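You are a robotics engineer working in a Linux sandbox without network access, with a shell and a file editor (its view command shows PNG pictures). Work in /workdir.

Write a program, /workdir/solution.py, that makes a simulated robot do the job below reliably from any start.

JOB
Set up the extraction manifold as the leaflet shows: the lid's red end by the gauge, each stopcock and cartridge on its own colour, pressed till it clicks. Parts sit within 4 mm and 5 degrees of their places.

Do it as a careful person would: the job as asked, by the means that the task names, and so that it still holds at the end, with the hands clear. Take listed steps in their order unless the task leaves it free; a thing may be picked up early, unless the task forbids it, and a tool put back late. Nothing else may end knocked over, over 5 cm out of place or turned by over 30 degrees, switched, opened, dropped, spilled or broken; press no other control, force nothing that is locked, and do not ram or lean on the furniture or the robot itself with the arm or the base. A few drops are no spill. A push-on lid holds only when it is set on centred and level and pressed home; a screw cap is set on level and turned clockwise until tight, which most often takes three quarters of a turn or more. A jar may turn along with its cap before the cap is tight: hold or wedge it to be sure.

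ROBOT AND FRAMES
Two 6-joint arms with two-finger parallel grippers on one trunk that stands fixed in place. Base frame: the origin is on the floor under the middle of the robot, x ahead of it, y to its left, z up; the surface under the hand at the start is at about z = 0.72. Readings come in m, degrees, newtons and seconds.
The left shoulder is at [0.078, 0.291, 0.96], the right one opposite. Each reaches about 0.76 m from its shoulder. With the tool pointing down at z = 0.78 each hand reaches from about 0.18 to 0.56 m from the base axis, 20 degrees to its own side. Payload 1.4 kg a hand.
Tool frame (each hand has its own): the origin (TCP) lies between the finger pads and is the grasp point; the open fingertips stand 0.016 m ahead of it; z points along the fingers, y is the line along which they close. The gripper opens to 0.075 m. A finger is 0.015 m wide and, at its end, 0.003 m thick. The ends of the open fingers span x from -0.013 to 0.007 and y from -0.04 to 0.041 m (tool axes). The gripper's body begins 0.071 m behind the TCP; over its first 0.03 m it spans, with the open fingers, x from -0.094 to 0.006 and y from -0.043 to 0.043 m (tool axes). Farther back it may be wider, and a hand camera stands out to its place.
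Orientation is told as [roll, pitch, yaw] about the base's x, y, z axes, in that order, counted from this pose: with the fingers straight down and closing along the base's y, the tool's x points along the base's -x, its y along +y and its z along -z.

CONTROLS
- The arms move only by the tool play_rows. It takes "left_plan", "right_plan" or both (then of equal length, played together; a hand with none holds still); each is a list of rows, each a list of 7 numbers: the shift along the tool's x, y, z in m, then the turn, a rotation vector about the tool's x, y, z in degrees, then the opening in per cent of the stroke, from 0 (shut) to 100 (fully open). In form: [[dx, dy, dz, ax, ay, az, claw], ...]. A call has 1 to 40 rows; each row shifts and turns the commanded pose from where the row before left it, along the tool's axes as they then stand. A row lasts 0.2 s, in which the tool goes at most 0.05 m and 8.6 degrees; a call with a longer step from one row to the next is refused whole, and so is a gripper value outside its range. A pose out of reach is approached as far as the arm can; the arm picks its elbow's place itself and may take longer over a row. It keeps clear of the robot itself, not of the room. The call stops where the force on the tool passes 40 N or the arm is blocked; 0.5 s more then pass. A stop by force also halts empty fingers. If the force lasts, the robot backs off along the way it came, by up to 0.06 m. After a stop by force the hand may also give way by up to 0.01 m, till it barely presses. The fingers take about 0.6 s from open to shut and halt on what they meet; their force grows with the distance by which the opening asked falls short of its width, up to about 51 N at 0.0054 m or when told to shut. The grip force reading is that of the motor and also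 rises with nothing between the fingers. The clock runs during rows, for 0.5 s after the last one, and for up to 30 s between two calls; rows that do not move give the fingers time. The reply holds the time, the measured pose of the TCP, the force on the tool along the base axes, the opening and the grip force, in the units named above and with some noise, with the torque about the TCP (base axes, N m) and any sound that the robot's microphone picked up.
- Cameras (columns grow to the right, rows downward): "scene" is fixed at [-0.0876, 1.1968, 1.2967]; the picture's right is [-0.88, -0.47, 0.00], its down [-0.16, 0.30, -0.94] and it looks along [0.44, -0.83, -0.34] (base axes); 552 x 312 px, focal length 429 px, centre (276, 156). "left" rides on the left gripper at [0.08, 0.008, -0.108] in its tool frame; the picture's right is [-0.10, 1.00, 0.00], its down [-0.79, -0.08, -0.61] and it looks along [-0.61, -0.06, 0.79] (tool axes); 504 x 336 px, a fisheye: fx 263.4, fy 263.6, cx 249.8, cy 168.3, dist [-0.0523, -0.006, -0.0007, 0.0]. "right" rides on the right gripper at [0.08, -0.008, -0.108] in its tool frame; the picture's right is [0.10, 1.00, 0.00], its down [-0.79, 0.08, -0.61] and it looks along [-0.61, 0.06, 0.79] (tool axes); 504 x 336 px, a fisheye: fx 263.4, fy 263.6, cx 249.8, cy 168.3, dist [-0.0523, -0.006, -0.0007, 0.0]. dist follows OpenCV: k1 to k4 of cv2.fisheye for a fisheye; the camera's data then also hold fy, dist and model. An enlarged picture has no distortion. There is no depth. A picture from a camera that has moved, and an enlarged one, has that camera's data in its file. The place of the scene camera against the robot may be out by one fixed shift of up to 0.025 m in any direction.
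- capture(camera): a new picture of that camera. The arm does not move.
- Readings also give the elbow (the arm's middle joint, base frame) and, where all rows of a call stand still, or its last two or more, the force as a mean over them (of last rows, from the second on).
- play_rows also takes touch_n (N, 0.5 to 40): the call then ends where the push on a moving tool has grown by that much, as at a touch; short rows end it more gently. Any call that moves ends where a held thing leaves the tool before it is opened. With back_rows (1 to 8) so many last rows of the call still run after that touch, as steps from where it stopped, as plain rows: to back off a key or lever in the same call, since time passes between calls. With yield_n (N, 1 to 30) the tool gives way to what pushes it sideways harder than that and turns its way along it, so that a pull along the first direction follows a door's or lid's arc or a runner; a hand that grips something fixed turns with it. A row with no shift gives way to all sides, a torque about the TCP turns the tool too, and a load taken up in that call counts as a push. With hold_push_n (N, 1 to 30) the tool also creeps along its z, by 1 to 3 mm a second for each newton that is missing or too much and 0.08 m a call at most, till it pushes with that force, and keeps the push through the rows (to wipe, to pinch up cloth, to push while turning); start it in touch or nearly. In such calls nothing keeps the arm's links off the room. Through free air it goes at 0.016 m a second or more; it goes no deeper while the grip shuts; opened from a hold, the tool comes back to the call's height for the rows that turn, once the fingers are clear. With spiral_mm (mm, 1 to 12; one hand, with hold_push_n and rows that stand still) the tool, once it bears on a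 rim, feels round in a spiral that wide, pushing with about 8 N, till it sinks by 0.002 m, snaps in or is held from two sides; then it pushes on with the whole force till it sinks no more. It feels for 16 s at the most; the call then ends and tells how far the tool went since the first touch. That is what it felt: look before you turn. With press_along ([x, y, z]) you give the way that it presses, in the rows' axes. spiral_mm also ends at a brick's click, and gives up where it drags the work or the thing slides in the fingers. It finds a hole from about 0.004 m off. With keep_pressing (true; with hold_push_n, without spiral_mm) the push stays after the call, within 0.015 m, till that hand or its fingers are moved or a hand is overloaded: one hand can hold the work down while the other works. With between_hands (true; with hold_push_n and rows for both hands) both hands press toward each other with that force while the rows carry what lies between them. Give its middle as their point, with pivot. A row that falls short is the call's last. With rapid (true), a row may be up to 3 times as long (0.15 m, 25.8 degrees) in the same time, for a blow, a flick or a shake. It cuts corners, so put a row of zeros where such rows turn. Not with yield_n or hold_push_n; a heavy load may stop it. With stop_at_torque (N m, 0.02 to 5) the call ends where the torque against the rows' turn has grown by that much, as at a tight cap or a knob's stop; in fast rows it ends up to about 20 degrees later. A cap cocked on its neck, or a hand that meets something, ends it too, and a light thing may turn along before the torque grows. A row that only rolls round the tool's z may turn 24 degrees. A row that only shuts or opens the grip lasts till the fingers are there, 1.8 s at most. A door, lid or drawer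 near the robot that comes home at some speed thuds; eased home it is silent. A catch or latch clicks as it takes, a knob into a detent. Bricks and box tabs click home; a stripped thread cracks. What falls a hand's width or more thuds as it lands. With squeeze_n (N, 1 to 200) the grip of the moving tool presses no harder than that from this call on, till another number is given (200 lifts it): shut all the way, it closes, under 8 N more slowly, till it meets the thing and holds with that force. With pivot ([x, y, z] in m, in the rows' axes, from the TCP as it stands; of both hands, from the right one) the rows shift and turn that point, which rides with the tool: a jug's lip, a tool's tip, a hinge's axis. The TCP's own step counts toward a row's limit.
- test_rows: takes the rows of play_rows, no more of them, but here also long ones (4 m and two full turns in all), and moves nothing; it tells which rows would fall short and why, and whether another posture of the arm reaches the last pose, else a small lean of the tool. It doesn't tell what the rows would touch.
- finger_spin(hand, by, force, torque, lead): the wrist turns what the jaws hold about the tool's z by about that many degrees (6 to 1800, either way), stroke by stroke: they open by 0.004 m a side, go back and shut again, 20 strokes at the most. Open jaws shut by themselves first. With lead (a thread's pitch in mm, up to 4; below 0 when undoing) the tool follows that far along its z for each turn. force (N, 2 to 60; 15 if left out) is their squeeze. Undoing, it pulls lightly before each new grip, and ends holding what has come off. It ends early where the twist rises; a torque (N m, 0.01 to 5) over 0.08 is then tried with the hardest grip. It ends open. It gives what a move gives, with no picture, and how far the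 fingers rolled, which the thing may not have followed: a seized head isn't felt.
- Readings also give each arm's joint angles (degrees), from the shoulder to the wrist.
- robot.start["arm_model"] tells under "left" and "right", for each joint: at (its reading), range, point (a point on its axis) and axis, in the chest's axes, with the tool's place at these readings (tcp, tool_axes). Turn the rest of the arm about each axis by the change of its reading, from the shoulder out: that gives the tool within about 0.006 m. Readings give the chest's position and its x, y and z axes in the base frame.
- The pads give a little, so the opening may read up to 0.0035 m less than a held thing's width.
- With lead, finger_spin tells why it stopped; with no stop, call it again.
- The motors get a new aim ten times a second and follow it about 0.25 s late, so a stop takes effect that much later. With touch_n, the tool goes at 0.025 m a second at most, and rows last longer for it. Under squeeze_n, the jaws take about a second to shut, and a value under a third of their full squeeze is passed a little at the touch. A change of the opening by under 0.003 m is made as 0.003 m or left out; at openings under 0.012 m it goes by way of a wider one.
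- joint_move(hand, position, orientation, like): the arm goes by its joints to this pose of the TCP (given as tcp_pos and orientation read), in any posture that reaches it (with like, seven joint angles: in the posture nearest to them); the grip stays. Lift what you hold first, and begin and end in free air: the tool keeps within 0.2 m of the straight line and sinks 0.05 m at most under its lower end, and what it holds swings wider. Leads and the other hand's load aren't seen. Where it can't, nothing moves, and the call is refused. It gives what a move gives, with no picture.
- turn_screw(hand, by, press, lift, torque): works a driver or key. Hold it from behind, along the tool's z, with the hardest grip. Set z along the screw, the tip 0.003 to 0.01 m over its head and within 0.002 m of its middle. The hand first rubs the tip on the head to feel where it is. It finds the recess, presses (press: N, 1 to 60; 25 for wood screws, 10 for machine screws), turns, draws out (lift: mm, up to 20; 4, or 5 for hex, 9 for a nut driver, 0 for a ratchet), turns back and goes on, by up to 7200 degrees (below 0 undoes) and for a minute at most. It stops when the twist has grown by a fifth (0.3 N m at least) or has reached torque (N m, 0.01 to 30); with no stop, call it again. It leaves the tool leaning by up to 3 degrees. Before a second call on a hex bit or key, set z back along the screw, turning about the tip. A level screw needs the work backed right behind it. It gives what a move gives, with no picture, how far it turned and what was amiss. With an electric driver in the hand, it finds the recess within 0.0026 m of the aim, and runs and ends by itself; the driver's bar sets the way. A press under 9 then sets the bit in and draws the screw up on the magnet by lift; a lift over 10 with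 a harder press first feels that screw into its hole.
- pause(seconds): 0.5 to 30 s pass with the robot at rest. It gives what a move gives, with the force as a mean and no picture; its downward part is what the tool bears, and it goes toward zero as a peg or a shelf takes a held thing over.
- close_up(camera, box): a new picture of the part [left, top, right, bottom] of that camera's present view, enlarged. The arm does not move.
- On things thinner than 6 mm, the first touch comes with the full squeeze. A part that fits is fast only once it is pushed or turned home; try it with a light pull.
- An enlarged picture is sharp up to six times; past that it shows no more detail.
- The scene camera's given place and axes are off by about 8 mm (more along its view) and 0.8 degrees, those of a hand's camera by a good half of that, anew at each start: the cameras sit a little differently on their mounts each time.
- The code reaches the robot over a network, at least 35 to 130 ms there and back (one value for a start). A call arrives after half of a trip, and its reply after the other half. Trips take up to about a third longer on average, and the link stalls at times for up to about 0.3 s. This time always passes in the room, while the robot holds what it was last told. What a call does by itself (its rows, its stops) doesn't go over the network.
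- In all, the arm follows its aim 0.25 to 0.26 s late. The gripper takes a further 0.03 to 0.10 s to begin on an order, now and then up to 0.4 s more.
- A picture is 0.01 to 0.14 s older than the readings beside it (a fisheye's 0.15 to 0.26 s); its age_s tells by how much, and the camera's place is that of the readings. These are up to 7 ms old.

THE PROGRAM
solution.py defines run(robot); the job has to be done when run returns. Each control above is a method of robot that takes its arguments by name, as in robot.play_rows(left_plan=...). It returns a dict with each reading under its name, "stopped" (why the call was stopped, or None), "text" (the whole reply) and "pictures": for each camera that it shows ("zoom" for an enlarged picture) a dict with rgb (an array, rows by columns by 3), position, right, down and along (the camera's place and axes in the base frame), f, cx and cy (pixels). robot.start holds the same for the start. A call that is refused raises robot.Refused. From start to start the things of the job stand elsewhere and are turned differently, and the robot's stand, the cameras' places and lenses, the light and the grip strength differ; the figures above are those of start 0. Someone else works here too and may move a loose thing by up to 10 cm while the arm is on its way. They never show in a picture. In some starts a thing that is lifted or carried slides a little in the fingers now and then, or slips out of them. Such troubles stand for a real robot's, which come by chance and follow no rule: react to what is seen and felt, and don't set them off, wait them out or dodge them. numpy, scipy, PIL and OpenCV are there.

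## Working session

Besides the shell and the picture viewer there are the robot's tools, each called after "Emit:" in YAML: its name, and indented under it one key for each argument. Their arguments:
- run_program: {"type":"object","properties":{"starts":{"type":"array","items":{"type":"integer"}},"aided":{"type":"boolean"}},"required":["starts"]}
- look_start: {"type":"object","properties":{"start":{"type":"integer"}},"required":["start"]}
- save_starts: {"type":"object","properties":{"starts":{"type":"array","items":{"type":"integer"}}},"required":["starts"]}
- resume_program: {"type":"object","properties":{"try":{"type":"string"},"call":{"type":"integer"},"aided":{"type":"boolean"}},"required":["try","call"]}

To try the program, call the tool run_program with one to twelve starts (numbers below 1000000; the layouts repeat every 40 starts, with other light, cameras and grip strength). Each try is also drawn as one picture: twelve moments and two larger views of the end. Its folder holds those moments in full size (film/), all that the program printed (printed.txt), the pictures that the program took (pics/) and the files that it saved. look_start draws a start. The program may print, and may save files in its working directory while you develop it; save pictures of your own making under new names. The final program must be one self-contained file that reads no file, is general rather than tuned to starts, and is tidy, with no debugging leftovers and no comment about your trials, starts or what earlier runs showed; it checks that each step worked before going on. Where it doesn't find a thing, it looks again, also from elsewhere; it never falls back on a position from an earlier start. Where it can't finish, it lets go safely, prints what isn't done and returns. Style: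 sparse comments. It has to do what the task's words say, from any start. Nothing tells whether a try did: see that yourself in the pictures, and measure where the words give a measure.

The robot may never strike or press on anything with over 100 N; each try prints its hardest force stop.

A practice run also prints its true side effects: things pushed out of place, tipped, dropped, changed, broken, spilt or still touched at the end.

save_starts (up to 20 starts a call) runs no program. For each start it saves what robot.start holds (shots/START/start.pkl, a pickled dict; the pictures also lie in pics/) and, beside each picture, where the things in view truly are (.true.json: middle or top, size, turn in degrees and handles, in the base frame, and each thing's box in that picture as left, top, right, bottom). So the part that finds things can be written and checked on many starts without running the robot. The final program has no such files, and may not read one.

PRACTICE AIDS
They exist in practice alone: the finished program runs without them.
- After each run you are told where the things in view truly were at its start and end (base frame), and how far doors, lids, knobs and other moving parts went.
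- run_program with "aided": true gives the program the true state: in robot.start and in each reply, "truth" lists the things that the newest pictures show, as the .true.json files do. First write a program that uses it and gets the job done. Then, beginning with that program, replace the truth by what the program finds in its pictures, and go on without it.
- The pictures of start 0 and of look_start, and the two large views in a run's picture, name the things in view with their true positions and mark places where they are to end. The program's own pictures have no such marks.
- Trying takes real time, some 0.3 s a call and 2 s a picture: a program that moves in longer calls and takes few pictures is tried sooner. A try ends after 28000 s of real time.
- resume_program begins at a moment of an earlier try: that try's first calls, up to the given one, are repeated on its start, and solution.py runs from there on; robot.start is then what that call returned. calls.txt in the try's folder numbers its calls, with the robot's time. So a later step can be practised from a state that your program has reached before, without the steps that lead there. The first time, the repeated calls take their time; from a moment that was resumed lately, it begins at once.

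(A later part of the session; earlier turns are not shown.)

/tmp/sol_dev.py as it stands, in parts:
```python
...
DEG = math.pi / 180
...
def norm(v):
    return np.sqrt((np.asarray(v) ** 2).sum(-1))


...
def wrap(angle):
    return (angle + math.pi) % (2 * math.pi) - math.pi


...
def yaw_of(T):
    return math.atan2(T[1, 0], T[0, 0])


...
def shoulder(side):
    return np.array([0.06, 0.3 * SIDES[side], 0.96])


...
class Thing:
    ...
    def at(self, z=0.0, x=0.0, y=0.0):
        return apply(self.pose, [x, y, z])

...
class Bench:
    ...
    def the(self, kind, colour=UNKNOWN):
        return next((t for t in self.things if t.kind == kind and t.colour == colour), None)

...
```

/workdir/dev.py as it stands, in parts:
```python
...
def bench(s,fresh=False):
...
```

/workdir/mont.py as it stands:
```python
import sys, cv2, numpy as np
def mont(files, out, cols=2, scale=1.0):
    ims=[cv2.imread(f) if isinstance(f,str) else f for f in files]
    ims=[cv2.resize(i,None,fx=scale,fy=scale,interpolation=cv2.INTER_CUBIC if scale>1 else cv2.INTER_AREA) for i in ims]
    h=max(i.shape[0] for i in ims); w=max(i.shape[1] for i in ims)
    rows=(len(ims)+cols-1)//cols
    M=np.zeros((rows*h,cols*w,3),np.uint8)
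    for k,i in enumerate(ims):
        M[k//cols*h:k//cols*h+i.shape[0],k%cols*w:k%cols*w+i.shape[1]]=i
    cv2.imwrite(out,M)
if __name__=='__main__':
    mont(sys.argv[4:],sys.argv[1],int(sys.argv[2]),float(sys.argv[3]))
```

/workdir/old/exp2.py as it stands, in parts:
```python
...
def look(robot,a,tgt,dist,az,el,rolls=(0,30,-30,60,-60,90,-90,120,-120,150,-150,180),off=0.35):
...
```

```bash
cd /workdir; cut -c1-230 runs/012_start7/log.txt | grep -v "^\[[0-9]*\]    " | head -70;  cut -c1-230 runs/012_start0/log.txt | grep -v "^\[[0-9]*\]    " | tail -n +12 | head -60
```

```text
[39] things 24
[39] CHECKPOINT survey call 33
[39] leg right 0.1964 -0 [ 1.45 -3.51 40.  ] 0 0.013 [ 0.36 -0.1   0.73]
[39] travel right 10 [33.74 37.1  93.5  49.91 89.6   4.59]
[54] arrived [-0.26  0.01 -0.11  0.37  0.15  0.01]
[54] fit1 spot stopcock q0.77 n225 [1.04 0.72 2.08] [ 0.06  0.45 -5.29] sd [0.24 0.17 0.63]
[54] leg right 0.08015 -0 [ 1.45 -3.51 40.  ] 0 0.013 [ 0.36 -0.1   0.73]
[58] settle 2 [ 0.15  0.38 -0.15] [-0.02  0.02 -0.01 -0.06 -0.03  0.36]
[63] settle 1 [1.01 1.11 0.63] [ 0.04  0.11 -0.39  0.2  -0.02  0.04]
[65] shut 0.0115 58.2 [-0.75  0.66 -0.73]
[67] weight -0.7184 [ 0.03  0.01  0.52 -0.1   0.01  0.04] [-0.79 -0.09 -2.96]
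[70] TRIAL A [3. 0. 0.] ready [-0.9   0.51  1.49]
[71]  touch [-0.82  0.53  1.19] [-1.84  0.15  5.03]
[88] SAYS the right tool went since the first touch: [0.006, -0.0018, -0.0089]
[88] SAYS stopped in row 3 (right hand): it sank and bears again, or is held from two sides; the commanded pose is now the measured one
[88]  end [ 5.   -0.66 -7.05] [-1.25 -0.37  6.99] 17.8
[88]  anchored [ 4.42 -0.22 -6.86]
[92] TRIAL B [3. 0. 0.] ready [3.11 2.8  4.7 ]
[94]  touch [2.75 2.55 0.94] [2.44 1.92 7.18]
[113]  end [4.47 2.31 1.74] [ 6.2  1.5 -0.5] 20.9
[116] TRIAL C [3. 0. 0.] ready [3.26 3.63 4.76]
[118]  touch [4.25 3.5  1.16] [2.22 2.69 7.37]
[137]  end [3.27 3.96 1.09] [3.7 1.3 8.3] 20.9
[140] TRIAL A [0. 3. 0.] ready [0.68 1.55 2.34]
[142]  touch [0.99 1.71 1.5 ] [ 0.99 -0.03  4.6 ]
[158] SAYS the right tool went since the first touch: [-0.002, 0.0007, 0.0]
[158]  end [-0.98  2.89  1.37] [ 0.24 -0.51  7.35] 18
[158]  anchored [-0.11  2.18  2.03]
[163] TRIAL B [0. 3. 0.] ready [-0.47  2.94  3.07]
[164]  touch [-1.24  2.85  1.14] [-0.36 -0.77  6.55]
[183]  end [1.04 4.   1.63] [5.4 2.  0.5] 20.7
[187] TRIAL C [0. 3. 0.] ready [-1.92  2.41  2.82]
[188]  touch [-1.56  2.82  1.17] [-0.95 -0.9   6.18]
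[208]  end [-1.53  3.88  1.29] [3.6 0.9 6.5] 20.7
[211] TRIAL A [-2. -2.  0.] ready [-4.12 -2.24  2.51]
[212]  touch [-2.22 -1.64  1.33] [-5.37 -2.46  2.14]
[230] SAYS the right tool went since the first touch: [-0.0015, 0.0006, -0.0001]
[230]  end [-4.4   1.26  1.17] [-1.46 -0.59  7.31] 18.8
[230]  anchored [-3.28  0.32  1.78]
[234] TRIAL B [-2. -2.  0.] ready [-3.8  -1.83  3.55]
[235]  touch [-4.01 -2.03  1.06] [-0.51  0.12  5.75]
[255]  end [-1.92 -1.7   1.56] [5.4 2.3 0.8] 20.7
[258] TRIAL C [-2. -2.  0.] ready [-3.57 -2.12  3.15]
[259]  touch [-3.42 -2.14  1.19] [0.57 1.44 6.5 ]
[279]  end [-3.67 -0.7   1.06] [ 3.4 -0.3  7.2] 20.7
[282] TRIAL A [-4.  2.  0.] ready [-5.18  1.08  3.44]
[283]  touch [-6.14  0.64  1.39] [-4.92 -3.68  2.41]
[301] SAYS the right tool went since the first touch: [-0.0014, 0.0003, -0.0001]
[301]  end [-6.8   1.78  1.14] [-1.08 -1.03  7.35] 18.6
[301]  anchored [-5.94  1.15  1.89]
[305] TRIAL B [-4.  2.  0.] ready [-3.29  0.66  3.76]
[306]  touch [-4.13  0.39  1.26] [ 0.27 -1.39  6.38]
[326]  end [-3.46  2.58  1.53] [5.2 2.  0.8] 20.7
[329] TRIAL C [-4.  2.  0.] ready [-3.39  1.26  3.45]
[330]  touch [-3.64  1.1   1.03] [ 0.88 -0.26  6.58]
[350]  end [-4.2   1.69  1.  ] [ 2.2 -0.4  7.4] 20.6
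[351] fit2 rack stopcock rack q0.38 n191 [-1.9  -2.43  1.76] [ 0.  -0.  -0.7] sd [0.34 0.73 1.04]
[351] fit3 hold stopcock q0.50 n183 [-1.5  -0.48  2.03] [-0.09 -0.37  1.07] sd [0.38 0.23 0.78]
[351] cpu 12.71
[67] TRIAL A [3. 0. 0.] ready [ 3.04 -0.53  3.6 ]
[68]  touch [ 3.92 -0.82  0.07] [ 0.21 -0.57  2.21]
[85] SAYS the left tool went since the first touch: [-0.0038, 0.0031, -0.0003]
[85]  end [ 1.49  0.63 -0.34] [0.18 0.12 7.  ] 18.6
[85]  anchored [ 1.88 -0.37  0.19]
[90] TRIAL B [3. 0. 0.] ready [3.27 0.49 3.6 ]
[91]  touch [ 3.64  0.51 -0.29] [0.76 1.65 5.76]
[111]  end [ 3.62  0.92 -0.  ] [ 4.9 -1.7  1.7] 21.1
[114] TRIAL C [3. 0. 0.] ready [3.67 0.67 4.99]
[116]  touch [ 3.24  0.79 -0.25] [0.83 0.7  4.8 ]
[135]  end [ 2.54  1.72 -0.57] [-0.4 -1.2  6. ] 21.1
[139] TRIAL A [0. 3. 0.] ready [0.64 3.73 4.39]
[140]  touch [ 0.91  3.33 -0.09] [-0.1  -0.43  2.04]
[158] SAYS the left tool went since the first touch: [-0.0034, 0.0033, -0.0004]
[158]  end [-1.    4.4  -0.63] [0.18 0.07 6.99] 18.8
[158]  anchored [-0.76  3.48  0.02]
[162] TRIAL B [0. 3. 0.] ready [0.24 4.2  4.28]
[164]  touch [-0.79  3.67 -0.42] [-0.03 -0.11  5.44]
[166]  end [-2.58  0.69 -4.48] [ 5.2  0.1 -0.6] 4.1
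[169] TRIAL C [0. 3. 0.] ready [0.49 3.42 4.09]
[171]  touch [-2.42  1.07 -4.22] [ 0.18 -0.54  2.42]
[171]  end [-2.42  1.07 -4.22] [ 0.18 -0.54  2.42] 1.6
[174] TRIAL A [-2. -2.  0.] ready [-2.7  -1.21  3.97]
[176]  touch [-1.96 -1.46 -0.09] [0.29 0.76 2.09]
[195] SAYS the left tool went since the first touch: [-0.0025, -0.0037, -0.0001]
[195]  end [ -4.1   -0.45 -24.91] [0.17 0.02 6.84] 20.2
[195]  anchored [ -3.23   0.03 -24.26]
[200] TRIAL B [-2. -2.  0.] ready [-1.97 -2.62  3.64]
[201]  touch [-2.18 -0.94 -4.12] [0.57 0.78 2.2 ]
[201]  end [-2.18 -0.94 -4.12] [0.57 0.78 2.2 ] 1.4
[205] TRIAL C [-2. -2.  0.] ready [-1.74 -1.27  4.26]
[206]  touch [-2.41 -1.26 -3.98] [0.49 0.72 2.03]
[206]  end [-2.41 -1.26 -3.98] [0.49 0.72 2.03] 1.6
[210] TRIAL A [-4.  2.  0.] ready [-3.83  1.    4.29]
[212]  touch [-4.45  1.41  0.25] [ 0.4  -0.78  1.96]
[230] SAYS the left tool went since the first touch: [-0.003, 0.0031, -0.0001]
[230]  end [ -4.35   1.41 -25.11] [ 0.53 -0.19  6.72] 20.4
[230]  anchored [ -3.6    0.26 -24.59]
[236] TRIAL B [-4.  2.  0.] ready [-3.53  2.77  3.84]
[237]  touch [-4.24  0.58 -4.78] [ 0.67 -0.71  2.34]
[237]  end [-4.24  0.58 -4.78] [ 0.67 -0.71  2.34] 1.4
[241] TRIAL C [-4.  2.  0.] ready [-3.76  1.98  4.15]
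[242]  touch [-4.66  1.77 -1.83] [ 0.18 -0.95  3.74]
[245]  end [-4.76  0.36 -3.38] [0.  0.7 1.7] 4.1
[247] fit2 rack vial rack q0.86 n150 [ 1.13 -0.09 -1.71] [ 0.01 -0.01 -0.05] sd [0.26 0.36 0.86]
[247] fit3 hold vial q0.53 n266 [1.57 0.32 1.69] [-0.04 -3.47 -0.02] sd [0.31 0.07 0.6 ]
[247] cpu 11.84
```

```bash
cd /workdir; cut -c1-150 runs/012_start7/log.txt | sed -n 17,40p;  cut -c1-200 runs/012_start4/log.txt | grep -E "TRIAL|end|fit"| head -40; cut -c1-200 runs/012_start10/log.txt | grep -E "leg|TRIAL|end|fit"| head -40
```

```text
[88]  anchored [ 4.42 -0.22 -6.86]
[92] TRIAL B [3. 0. 0.] ready [3.11 2.8  4.7 ]
[94]  touch [2.75 2.55 0.94] [2.44 1.92 7.18]
[96]    0 [3.06 2.16 1.57] want [1.06 0.05] [4.1 4.2 2. ]
[98]    9 [3.3  2.57 1.03] want [5.06 1.82] [-4.7 -3.6  3.8]
[101]    18 [3.06 1.76 1.56] want [ 0.17 -1.82] [ 4.3  4.  -0.1]
[103]    27 [4.08 1.6  1.21] want [ 6.88 -0.21] [-4.7 -3.8  3. ]
[106]    36 [2.94 2.59 1.69] want [0.56 3.6 ] [4.6 3.  0.6]
[108]    45 [3.52 0.66 1.57] want [ 0.55 -4.08] [-0.9  0.1 -1.7]
[110]    54 [5.57 0.43 1.11] want [ 7.96 -1.36] [-5.8 -3.   2.7]
[113]    63 [4.47 2.31 1.74] want [3.66 5.46] [ 6.2  1.5 -0.5]
[113]  end [4.47 2.31 1.74] [ 6.2  1.5 -0.5] 20.9
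[116] TRIAL C [3. 0. 0.] ready [3.26 3.63 4.76]
[118]  touch [4.25 3.5  1.16] [2.22 2.69 7.37]
[120]    0 [3.86 3.88 1.16] want [1.06 0.05] [4.3 2.2 7.4]
[123]    9 [3.62 3.73 1.16] want [5.06 1.82] [3.1 0.5 7.8]
[125]    18 [3.21 3.27 1.21] want [ 0.17 -1.82] [1.6 1.2 7. ]
[127]    27 [3.95 2.35 1.17] want [ 6.88 -0.21] [-0.1  0.4  7. ]
[130]    36 [3.16 3.91 1.22] want [0.56 3.6 ] [2.3 0.  7.8]
[132]    45 [3.14 2.7  1.15] want [ 0.55 -4.08] [1.5 2.4 6.3]
[135]    54 [3.88 1.96 1.07] want [ 7.96 -1.36] [-0.7 -0.4  7.6]
[137]    63 [3.27 3.96 1.09] want [3.66 5.46] [3.7 1.3 8.3]
[137]  end [3.27 3.96 1.09] [3.7 1.3 8.3] 20.9
[140] TRIAL A [0. 3. 0.] ready [0.68 1.55 2.34]
[54] fit1 spot vial q0.75 n289 [-1.65  0.36  0.23] [-0.01  0.32 20.23] sd [0.57 0.12 0.8 ]
[67] TRIAL A [3. 0. 0.] ready [ 1.45 -0.59  3.22]
[85]  end [ 2.93  1.29 -0.66] [-0.68 -0.18  7.26] 18.5
[89] TRIAL B [3. 0. 0.] ready [1.74 0.62 3.89]
[110]  end [ 4.19  1.65 -0.25] [ 5.1 -0.2  4.6] 20.6
[113] TRIAL C [3. 0. 0.] ready [ 2.23 -0.82  3.03]
[134]  end [ 4.62  1.82 -0.5 ] [ 1.3 -2.2  6.9] 20.6
[137] TRIAL A [0. 3. 0.] ready [-0.33  2.28  3.63]
[157]  end [ -0.95  -0.65 -25.34] [-1.08 -0.51  7.  ] 20.1
[162] TRIAL B [0. 3. 0.] ready [0.46 2.64 4.69]
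[164]  end [-1.16  1.3  -3.58] [ 0.48 -1.    2.85] 1.6
[167] TRIAL C [0. 3. 0.] ready [-0.51  2.39  4.47]
[169]  end [-1.28  1.21 -4.15] [ 0.26 -0.74  2.73] 1.6
[172] TRIAL A [-2. -2.  0.] ready [-2.3  -1.35  3.9 ]
[192]  end [ -0.79   0.43 -25.43] [-0.81  0.46  6.96] 20.2
[197] TRIAL B [-2. -2.  0.] ready [-2.45 -1.86  4.41]
[199]  end [-0.91 -1.26 -2.46] [ 0.23 -0.41  3.06] 1.6
[202] TRIAL C [-2. -2.  0.] ready [-1.99 -2.79  3.85]
[206]  end [-0.6  -0.78 -4.19] [1.1 1.8 1.2] 3.8
[210] TRIAL A [-4.  2.  0.] ready [-4.52  2.13  3.43]
[229]  end [  1.25  -0.94 -24.88] [-1.01 -0.39  6.74] 19.5
[234] TRIAL B [-4.  2.  0.] ready [-5.04  1.19  3.15]
[255]  end [ 0.64  2.29 -4.23] [ 6.1 -0.3 -0.8] 20.6
[258] TRIAL C [-4.  2.  0.] ready [-3.3   1.37  4.31]
[279]  end [-2.29  3.11 -0.75] [ 1.1 -1.7  7.4] 20.7
[281] fit2 rack vial rack q0.86 n144 [ 1.62 -0.1  -1.88] [-0.01 -0.01  0.07] sd [0.31 0.3  0.68]
[281] fit3 hold vial q0.67 n239 [ 0.5   0.59 -0.54] [0.   0.18 0.13] sd [0.38 0.12 0.42]
[39] leg right 0.156 -0 [ 1.45 -3.51 40.  ] 0 0.013 [0.35 0.04 0.73]
[52] fit1 spot stopcock q0.77 n233 [ 0.17 -0.86  2.63] [ 0.04  1.36 -1.81] sd [0.26 0.17 0.62]
[52] leg right 0.09624 -0 [ 1.45 -3.51 40.  ] 0 0.013 [0.35 0.04 0.73]
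[68] TRIAL A [3. 0. 0.] ready [-1.15 -3.28  0.74]
[86]  end [-2.93 -0.96  0.44] [ 0.3  -0.08  7.17] 18.3
[90] TRIAL B [3. 0. 0.] ready [1.5  0.54 3.73]
[110]  end [ 3.81 -0.15  1.64] [6.8 4.1 0.6] 20.3
[114] TRIAL C [3. 0. 0.] ready [1.05 0.47 3.51]
[134]  end [ 0.13  0.31 -7.2 ] [-0.8 -2.9  1.2] 20.4
[138] TRIAL A [0. 3. 0.] ready [-1.2   2.31  4.4 ]
[157]  end [0.49 6.63 0.43] [-1.07 -1.62  7.04] 19.2
[161] TRIAL B [0. 3. 0.] ready [-0.93  3.01  4.89]
[182]  end [0.39 4.79 1.53] [3.7 1.3 0.9] 20.5
[185] TRIAL C [0. 3. 0.] ready [-1.91  1.23  3.48]
[205]  end [-0.45  4.03  0.6 ] [ 1.7 -1.9  5.5] 20.2
[208] TRIAL A [-2. -2.  0.] ready [-3.1  -1.73  2.88]
[227]  end [-5.34  0.54  0.61] [-0.36 -0.36  7.12] 18.8
[231] TRIAL B [-2. -2.  0.] ready [-3.54 -1.22  4.12]
[244]  end [-0.17 -0.17 -4.16] [ 7.4  7.1 -1.7] 13.3
[247] TRIAL C [-2. -2.  0.] ready [-3.07 -2.19  4.92]
[268]  end [-2.55  0.54  0.74] [5.4 3.7 6.9] 20.5
[271] TRIAL A [-4.  2.  0.] ready [-4.9   1.4   4.37]
[290]  end [-4.17  4.35  0.49] [-1.   -1.59  7.07] 19.1
[294] TRIAL B [-4.  2.  0.] ready [-2.66  1.42  4.86]
[315]  end [-3.51  1.29  1.6 ] [5.8 5.  0.6] 20.4
[318] TRIAL C [-4.  2.  0.] ready [-4.59 -0.28  4.77]
[339]  end [-4.38  3.33  0.81] [5.7 2.9 5.2] 20.5
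[340] fit2 rack stopcock rack q0.84 n198 [ 0.08 -2.32  4.26] [-0.    0.01 -0.03] sd [0.22 0.32 0.54]
[340] fit3 hold stopcock q0.48 n157 [-1.74 -0.64  3.56] [ 0.39 -0.54  2.77] sd [0.4  0.27 0.77]
```

```bash
cd /workdir; for r in 012_start0 012_start4 012_start7 012_start10 011_start0 011_start2 011_start7 011_start10; do echo $r $(ls -lt --time-style=+%T runs/$r/*.pkl runs/$r/f0*jpg runs/$r/log.txt | awk '{print $6}' | sed -n '1p;$p') $(tail -1 runs/$r/log.txt) $(ls runs/$r/pics | wc -l); done; ls -l --time-style=+%T runs/012_start7 runs/009_start*/survey.pkl | awk '{print $6,$7}'; ls -l --time-style=+%T runs/011_start7/*jpg | awk '{print $6,$7}' | awk 'NR%6==1'; grep -E "fit(1|5|10|15|20|25|30) " runs/011_start7/log.txt | cut -c1-30
```

```text
012_start0 20:05:31 19:57:53 [247] cpu 11.84 52
012_start4 20:06:40 19:57:50 [281] cpu 12.53 52
012_start7 20:11:03 19:57:49 [351] cpu 12.71 52
012_start10 20:10:44 19:58:11 [340] cpu 11.64 52
011_start0 19:46:43 19:41:30 [230] cpu 17.2 122
011_start2 19:44:31 19:41:34 [164] cpu 16.61 94
011_start7 19:49:49 19:41:33 [345] cpu 23.51 138
011_start10 19:50:14 19:41:31 [360] cpu 23.55 168
18:17:25 runs/009_start0/survey.pkl
18:17:09 runs/009_start1/survey.pkl
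18:17:57 runs/009_start10/survey.pkl
18:18:28 runs/009_start11/survey.pkl
18:18:01 runs/009_start2/survey.pkl
18:17:54 runs/009_start3/survey.pkl
18:18:27 runs/009_start4/survey.pkl
18:17:19 runs/009_start5/survey.pkl
18:18:31 runs/009_start6/survey.pkl
18:18:30 runs/009_start7/survey.pkl
18:18:01 runs/009_start8/survey.pkl
18:17:15 runs/009_start9/survey.pkl
 
 
 
00:00:00 calls.txt
19:57:49 cp_51.1.pkl
19:57:54 f001_spot0.jpg
20:11:02 f002_rack0.jpg
20:11:03 f003_hold0.jpg
20:12:01 film
00:00:00 film.png
20:11:03 fits.pkl
20:11:03 log.txt
20:11:00 moves.pkl
20:11:03 pics
19:56:01 printed.txt
19:56:00 solution.py
19:41:41 runs/011_start7/f001_spot0.jpg
19:43:23 runs/011_start7/f006_hold0.jpg
19:44:25 runs/011_start7/f010_spot0.jpg
19:45:30 runs/011_start7/f014_sight0.jpg
19:46:49 runs/011_start7/f018_hold0.jpg
19:48:25 runs/011_start7/f023_sight0.jpg
19:49:02 runs/011_start7/f026_sight0.jpg
19:49:38 runs/011_start7/f029_sight0.jpg
[58] fit1 spot lid q0.84 n250 
[115] fit5 spot lid q0.83 n285
[174] fit10 spot stopcock q0.7
[214] fit15 sight stopcock q0.
[214] fit15 sight lid q0.35 n1
[284] fit20 spot cartridge q0.
[324] fit25 sight cartridge q0
[324] fit25 sight stopcock q0.
[345] fit30 sight cartridge q0
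[345] fit30 sight stopcock q0.
```

```bash
cd /workdir
grep -vE "arrived|travel|watch" runs/011_start10/log.txt | cut -c1-170 | head -64; python3 - <<'E'
from dev import *
for s in range(12):
    B=bench(s); l=B.the('lid'); t=B.the('tank'); c=B.the('carrier')
    d=l.at()-shoulder('right')
    print(s,'lid',l.at()[:2],round(yaw_of(l.pose)/DEG),'dist',round(norm(d[:2]),3),'rel',round(wrap(2*(yaw_of(l.pose)-math.atan2(d[1],d[0])))/2/DEG),'tank',t.at()[:2],round(yaw_of(t.pose)/DEG),'car',c.at()[:2],round(yaw_of(c.pose)/DEG))
E
```

```text
[39] things 24
[39] CHECKPOINT survey call 33
[39] leg left 5.668 50 [-9.55  0.   32.  ] 0 0.028 [0.48 0.25 0.84]
[68] fit1 spot lid q0.37 n166 [ 10.24 -10.1   -6.93] [ 0.    0.05 -0.16] sd [0.66 0.93 0.52]
[68] fit2 spot lid q0.75 n151 [ 1.57  1.38 -7.32] [ 0.07  0.11 -0.17] sd [0.52 0.76 0.49]
[68] leg left 5.372 50 [-9.55  0.   32.  ] 0 0.028 [0.48 0.25 0.84]
[76] settle 2 [ 4.66 -2.04  7.72] [-0.06 -0.2  -0.63 -0.37  0.02 -0.02]
[78] settle 0 [ 1.09 -0.12 -0.87] [-0.08  0.47 -0.73  0.2  -0.17 -0.12]
[80] shut 0.0277 55.9 [0.23 0.4  1.01]
[82] weight 3.262 [ 0.08 -1.39  0.88 -0.28  0.14  0.19] [10.87 -6.38 -7.08]
[82] fit3 hold lid q0.27 n270 [-1.2   1.84 -0.3 ] [ 1.27 -0.14  0.08] sd [0.31 0.33 0.34]
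[82] fit4 hold lid q0.64 n270 [-1.37  1.65  1.43] [0.15 1.   0.1 ] sd [0.28 0.27 0.22]
[82] seat 0.8712 -120 0
[100] fit5 sight lid q0.49 n936 [-0.14  0.01 -0.11] [-0.02  0.11  0.05] sd [0.23 0.12 0.14] shift [0.6  4.52]
[100] fit5 sight tank q0.47 n71 [ 3.27  0.4  -0.  ] [ 0.01 -0.1  -0.86] sd [0.35 1.5  0.58]
[105] settle 2 [-1.22  1.03 -1.3 ] [-0.1   0.09  0.13  0.08 -0.08 -0.03]
[107] entered 0 [-2.35  2.48 -0.1 ] [-1.12  0.33  0.46]
[108] press 0 [-2.56  2.76  0.2 ] [-4.56  2.96 -1.  ]
[110] press 4 [-2.95  2.48 -0.9 ] [-4.77  3.96  2.15]
[111] eased [-2.72  2.76 -0.37] [-5.17  3.27  0.71]
[115] fit6 after lid q0.65 n346 [-2.03  1.77  0.6 ] [-0.06  0.05  0.1 ] sd [0.21 0.27 0.14]
[115] leg left 0.6981 -0 [ 1.75 -0.   33.5 ] 0 0.028 [0.43 0.25 0.83]
[123] fit7 spot lid q0.80 n292 [ 1.55  1.3  -1.93] [0.03 0.04 0.3 ] sd [0.18 0.28 0.53]
[123] leg left 0.5695 -0 [ 1.75 -0.   33.5 ] 0 0.028 [0.43 0.25 0.83]
[129] settle 2 [-0.69 -0.81 -0.47] [ 0.07 -0.1   0.24 -0.13 -0.15  0.02]
[133] settle 1 [-0.43 -0.06 -1.46] [ 0.08  0.17  0.08 -0.08  0.14  0.01]
[135] shut 0.0277 56.3 [-0.33 -0.66  1.47]
[136] weight 5.456 [-0.02 -0.96 -0.79 -0.06  0.18  0.01] [-0.31 -0.61 -7.48]
[136] fit8 hold lid q0.79 n253 [-0.2  -0.82  0.05] [0.46 0.74 0.28] sd [0.15 0.2  0.33]
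[136] seat 0.03486 0 0
[146] fit9 sight lid q0.62 n867 [ 0.15 -0.04 -0.04] [ 0.81  0.04 -0.12] sd [0.18 0.14 0.29] shift [ 2.34 -0.15]
[146] fit9 sight tank q0.25 n127 [ 0.2   1.1  -0.36] [0.1  0.17 0.35] sd [0.43 0.49 0.52]
[151] settle 2 [-1.36  1.28 -1.57] [-0.    0.21  0.08  0.12  0.32  0.05]
[151] fit10 sight lid q0.61 n879 [ 0.14 -0.09  0.09] [ 0.12 -0.19 -0.11] sd [0.19 0.14 0.29] shift [-0.6 -2.7]
[151] fit10 sight tank q0.29 n131 [-3.68 -0.9  -0.71] [0.06 0.08 1.  ] sd [0.5  0.61 0.74]
[151] miss [-1.16  1.23 12.52] [ 0.49  0.18 -0.06]
[155] settle 2 [-0.07  0.14  0.9 ] [ 0.03  0.   -0.21  0.26 -0.   -0.46]
[157] entered 0 [-2.2   0.71 -0.13] [ 0.54 -0.1   2.38]
[157] fit11 sight lid q0.62 n883 [-0.02 -0.04 -0.03] [ 0.07  0.37 -0.04] sd [0.18 0.14 0.29] shift [-0.81  2.05]
[157] fit11 sight tank q0.35 n129 [-4.63 -3.68  0.69] [0.14 0.04 0.89] sd [0.43 0.42 0.59]
[157] blocked [ 2.27  4.49 -0.84]
[162] settle 2 [-2.1   0.71 -0.53] [-0.04 -0.12  0.36  0.04 -0.03 -0.36]
[162] fit12 sight lid q0.59 n874 [-0.02 -0.   -0.08] [0.15 0.   0.01] sd [0.19 0.14 0.29] shift [1.78 0.71]
[162] fit12 sight tank q0.45 n129 [ 0.06 -0.91  1.05] [0.1  0.15 0.67] sd [0.46 0.31 0.51]
[162] miss [-2.31  1.75 12.33] [ 0.06  0.15 -0.98]
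[166] settle 2 [-1.64  0.85 -2.53] [-0.07  0.25  0.26 -0.07  0.03 -0.06]
[167] entered 1 [-3.6   1.12 -2.15] [-0.18 -0.55  1.94]
[167] fit13 sight lid q0.62 n860 [-0.07  0.03  0.07] [-0.11  0.15  0.02] sd [0.18 0.14 0.29] shift [-1.45  0.85]
[167] fit13 sight tank q0.46 n126 [-0.97 -0.89  0.09] [0.01 0.23 0.26] sd [0.4  0.29 0.5 ]
[167] blocked [-2.95  2.02 -2.18]
[170] settle 1 [0.18 0.08 0.25] [ 0.03  0.26 -0.44  0.4   0.11  0.14]
[170] fit14 sight lid q0.62 n863 [ 0.09 -0.   -0.03] [ 0.08 -0.19 -0.  ] sd [0.19 0.14 0.29] shift [-1.94 -2.  ]
[170] fit14 sight tank q0.48 n128 [-0.65  0.07  0.78] [0.03 0.16 0.05] sd [0.41 0.29 0.48]
[170] miss [ 0.83  0.06 13.45] [ 0.18 -0.15  0.06]
[174] settle 2 [-2.65  0.49 -2.58] [ 0.08  0.08  0.55 -0.16  0.19  0.01]
[176] entered 2 [-3.56  0.6  -3.63] [-1.38  0.42  1.16]
[177] press 0 [-3.18  0.61  5.25] [ 2.53 -0.35  4.22]
[179] press 4 [-3.29  0.46  4.69] [3.13 0.13 7.84]
[180] eased [-3.35  0.47  4.76] [-0.5   0.65  5.95]
[184] fit15 after lid q0.70 n300 [-3.28  4.22  3.4 ] [-0.02  0.05  0.35] sd [0.23 0.12 0.45]
[184] CHECKPOINT lid call 115
[184] == stopcock 4
[184] leg left 0.397 -0 [ 0.98 -3.67 40.  ] 0 0.013 [0.37 0.24 0.86]
[196] fit16 spot stopcock q0.82 n238 [-0.96  1.85  0.37] [0.04 0.58 1.42] sd [0.27 0.06 0.6 ]
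0 lid [ 0.63 -0.12] 140 dist 0.598 rel -57 tank [0.52 0.14] 0 car [0.52 0.35] 83
1 lid [ 0.68 -0.02] -91 dist 0.687 rel 64 tank [0.47 0.17] 179 car [0.56 0.49] 105
2 lid [ 0.64 -0.19] -168 dist 0.589 rel 1 tank [0.42 0.14] 175 car [0.54 0.43] 87
3 lid [ 0.65 -0.08] -9 dist 0.628 rel -29 tank [0.44 0.22] 160 car [0.56 0.51] 89
4 lid [ 0.65 -0.15] 4 dist 0.607 rel -10 tank [0.45 0.14] 177 car [0.54 0.47] 76
5 lid [ 0.63 -0.17] -69 dist 0.581 rel -82 tank [0.48 0.19] -8 car [0.59 0.52] 103
6 lid [ 0.65 -0.21] -99 dist 0.593 rel 72 tank [0.54 0.1 ] 90 car [0.58 0.39] 97
7 lid [ 0.64 -0.11] -154 dist 0.611 rel 8 tank [0.44 0.23] 2 car [0.54 0.44] 85
8 lid [ 0.68 -0.39] -85 dist 0.631 rel -76 tank [ 0.57 -0.04] 94 car [0.55 0.32] 15
9 lid [ 0.68 -0.36] 92 dist 0.622 rel -82 tank [ 0.51 -0.05] -89 car [0.53 0.22] 101
10 lid [ 0.61 -0.1 ] -53 dist 0.582 rel -73 tank [0.43 0.24] -174 car [0.53 0.53] 91
11 lid [ 0.63 -0.1 ] -111 dist 0.601 rel 50 tank [0.47 0.16] -180 car [0.59 0.51] 79
```

```bash
cd /workdir; python3 mont.py v/a.png 3 1.2 runs/011_start10/f009_sight0.jpg runs/011_start10/f009_sight1.jpg runs/011_start10/f014_sight0.jpg runs/011_start10/f014_sight1.jpg runs/011_start10/f015_after0.jpg runs/011_start0/f004_sight0.jpg runs/011_start0/f004_sight1.jpg runs/011_start0/f007_after0.jpg runs/011_start7/f007_sight0.jpg
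```

```text
(no output)
```

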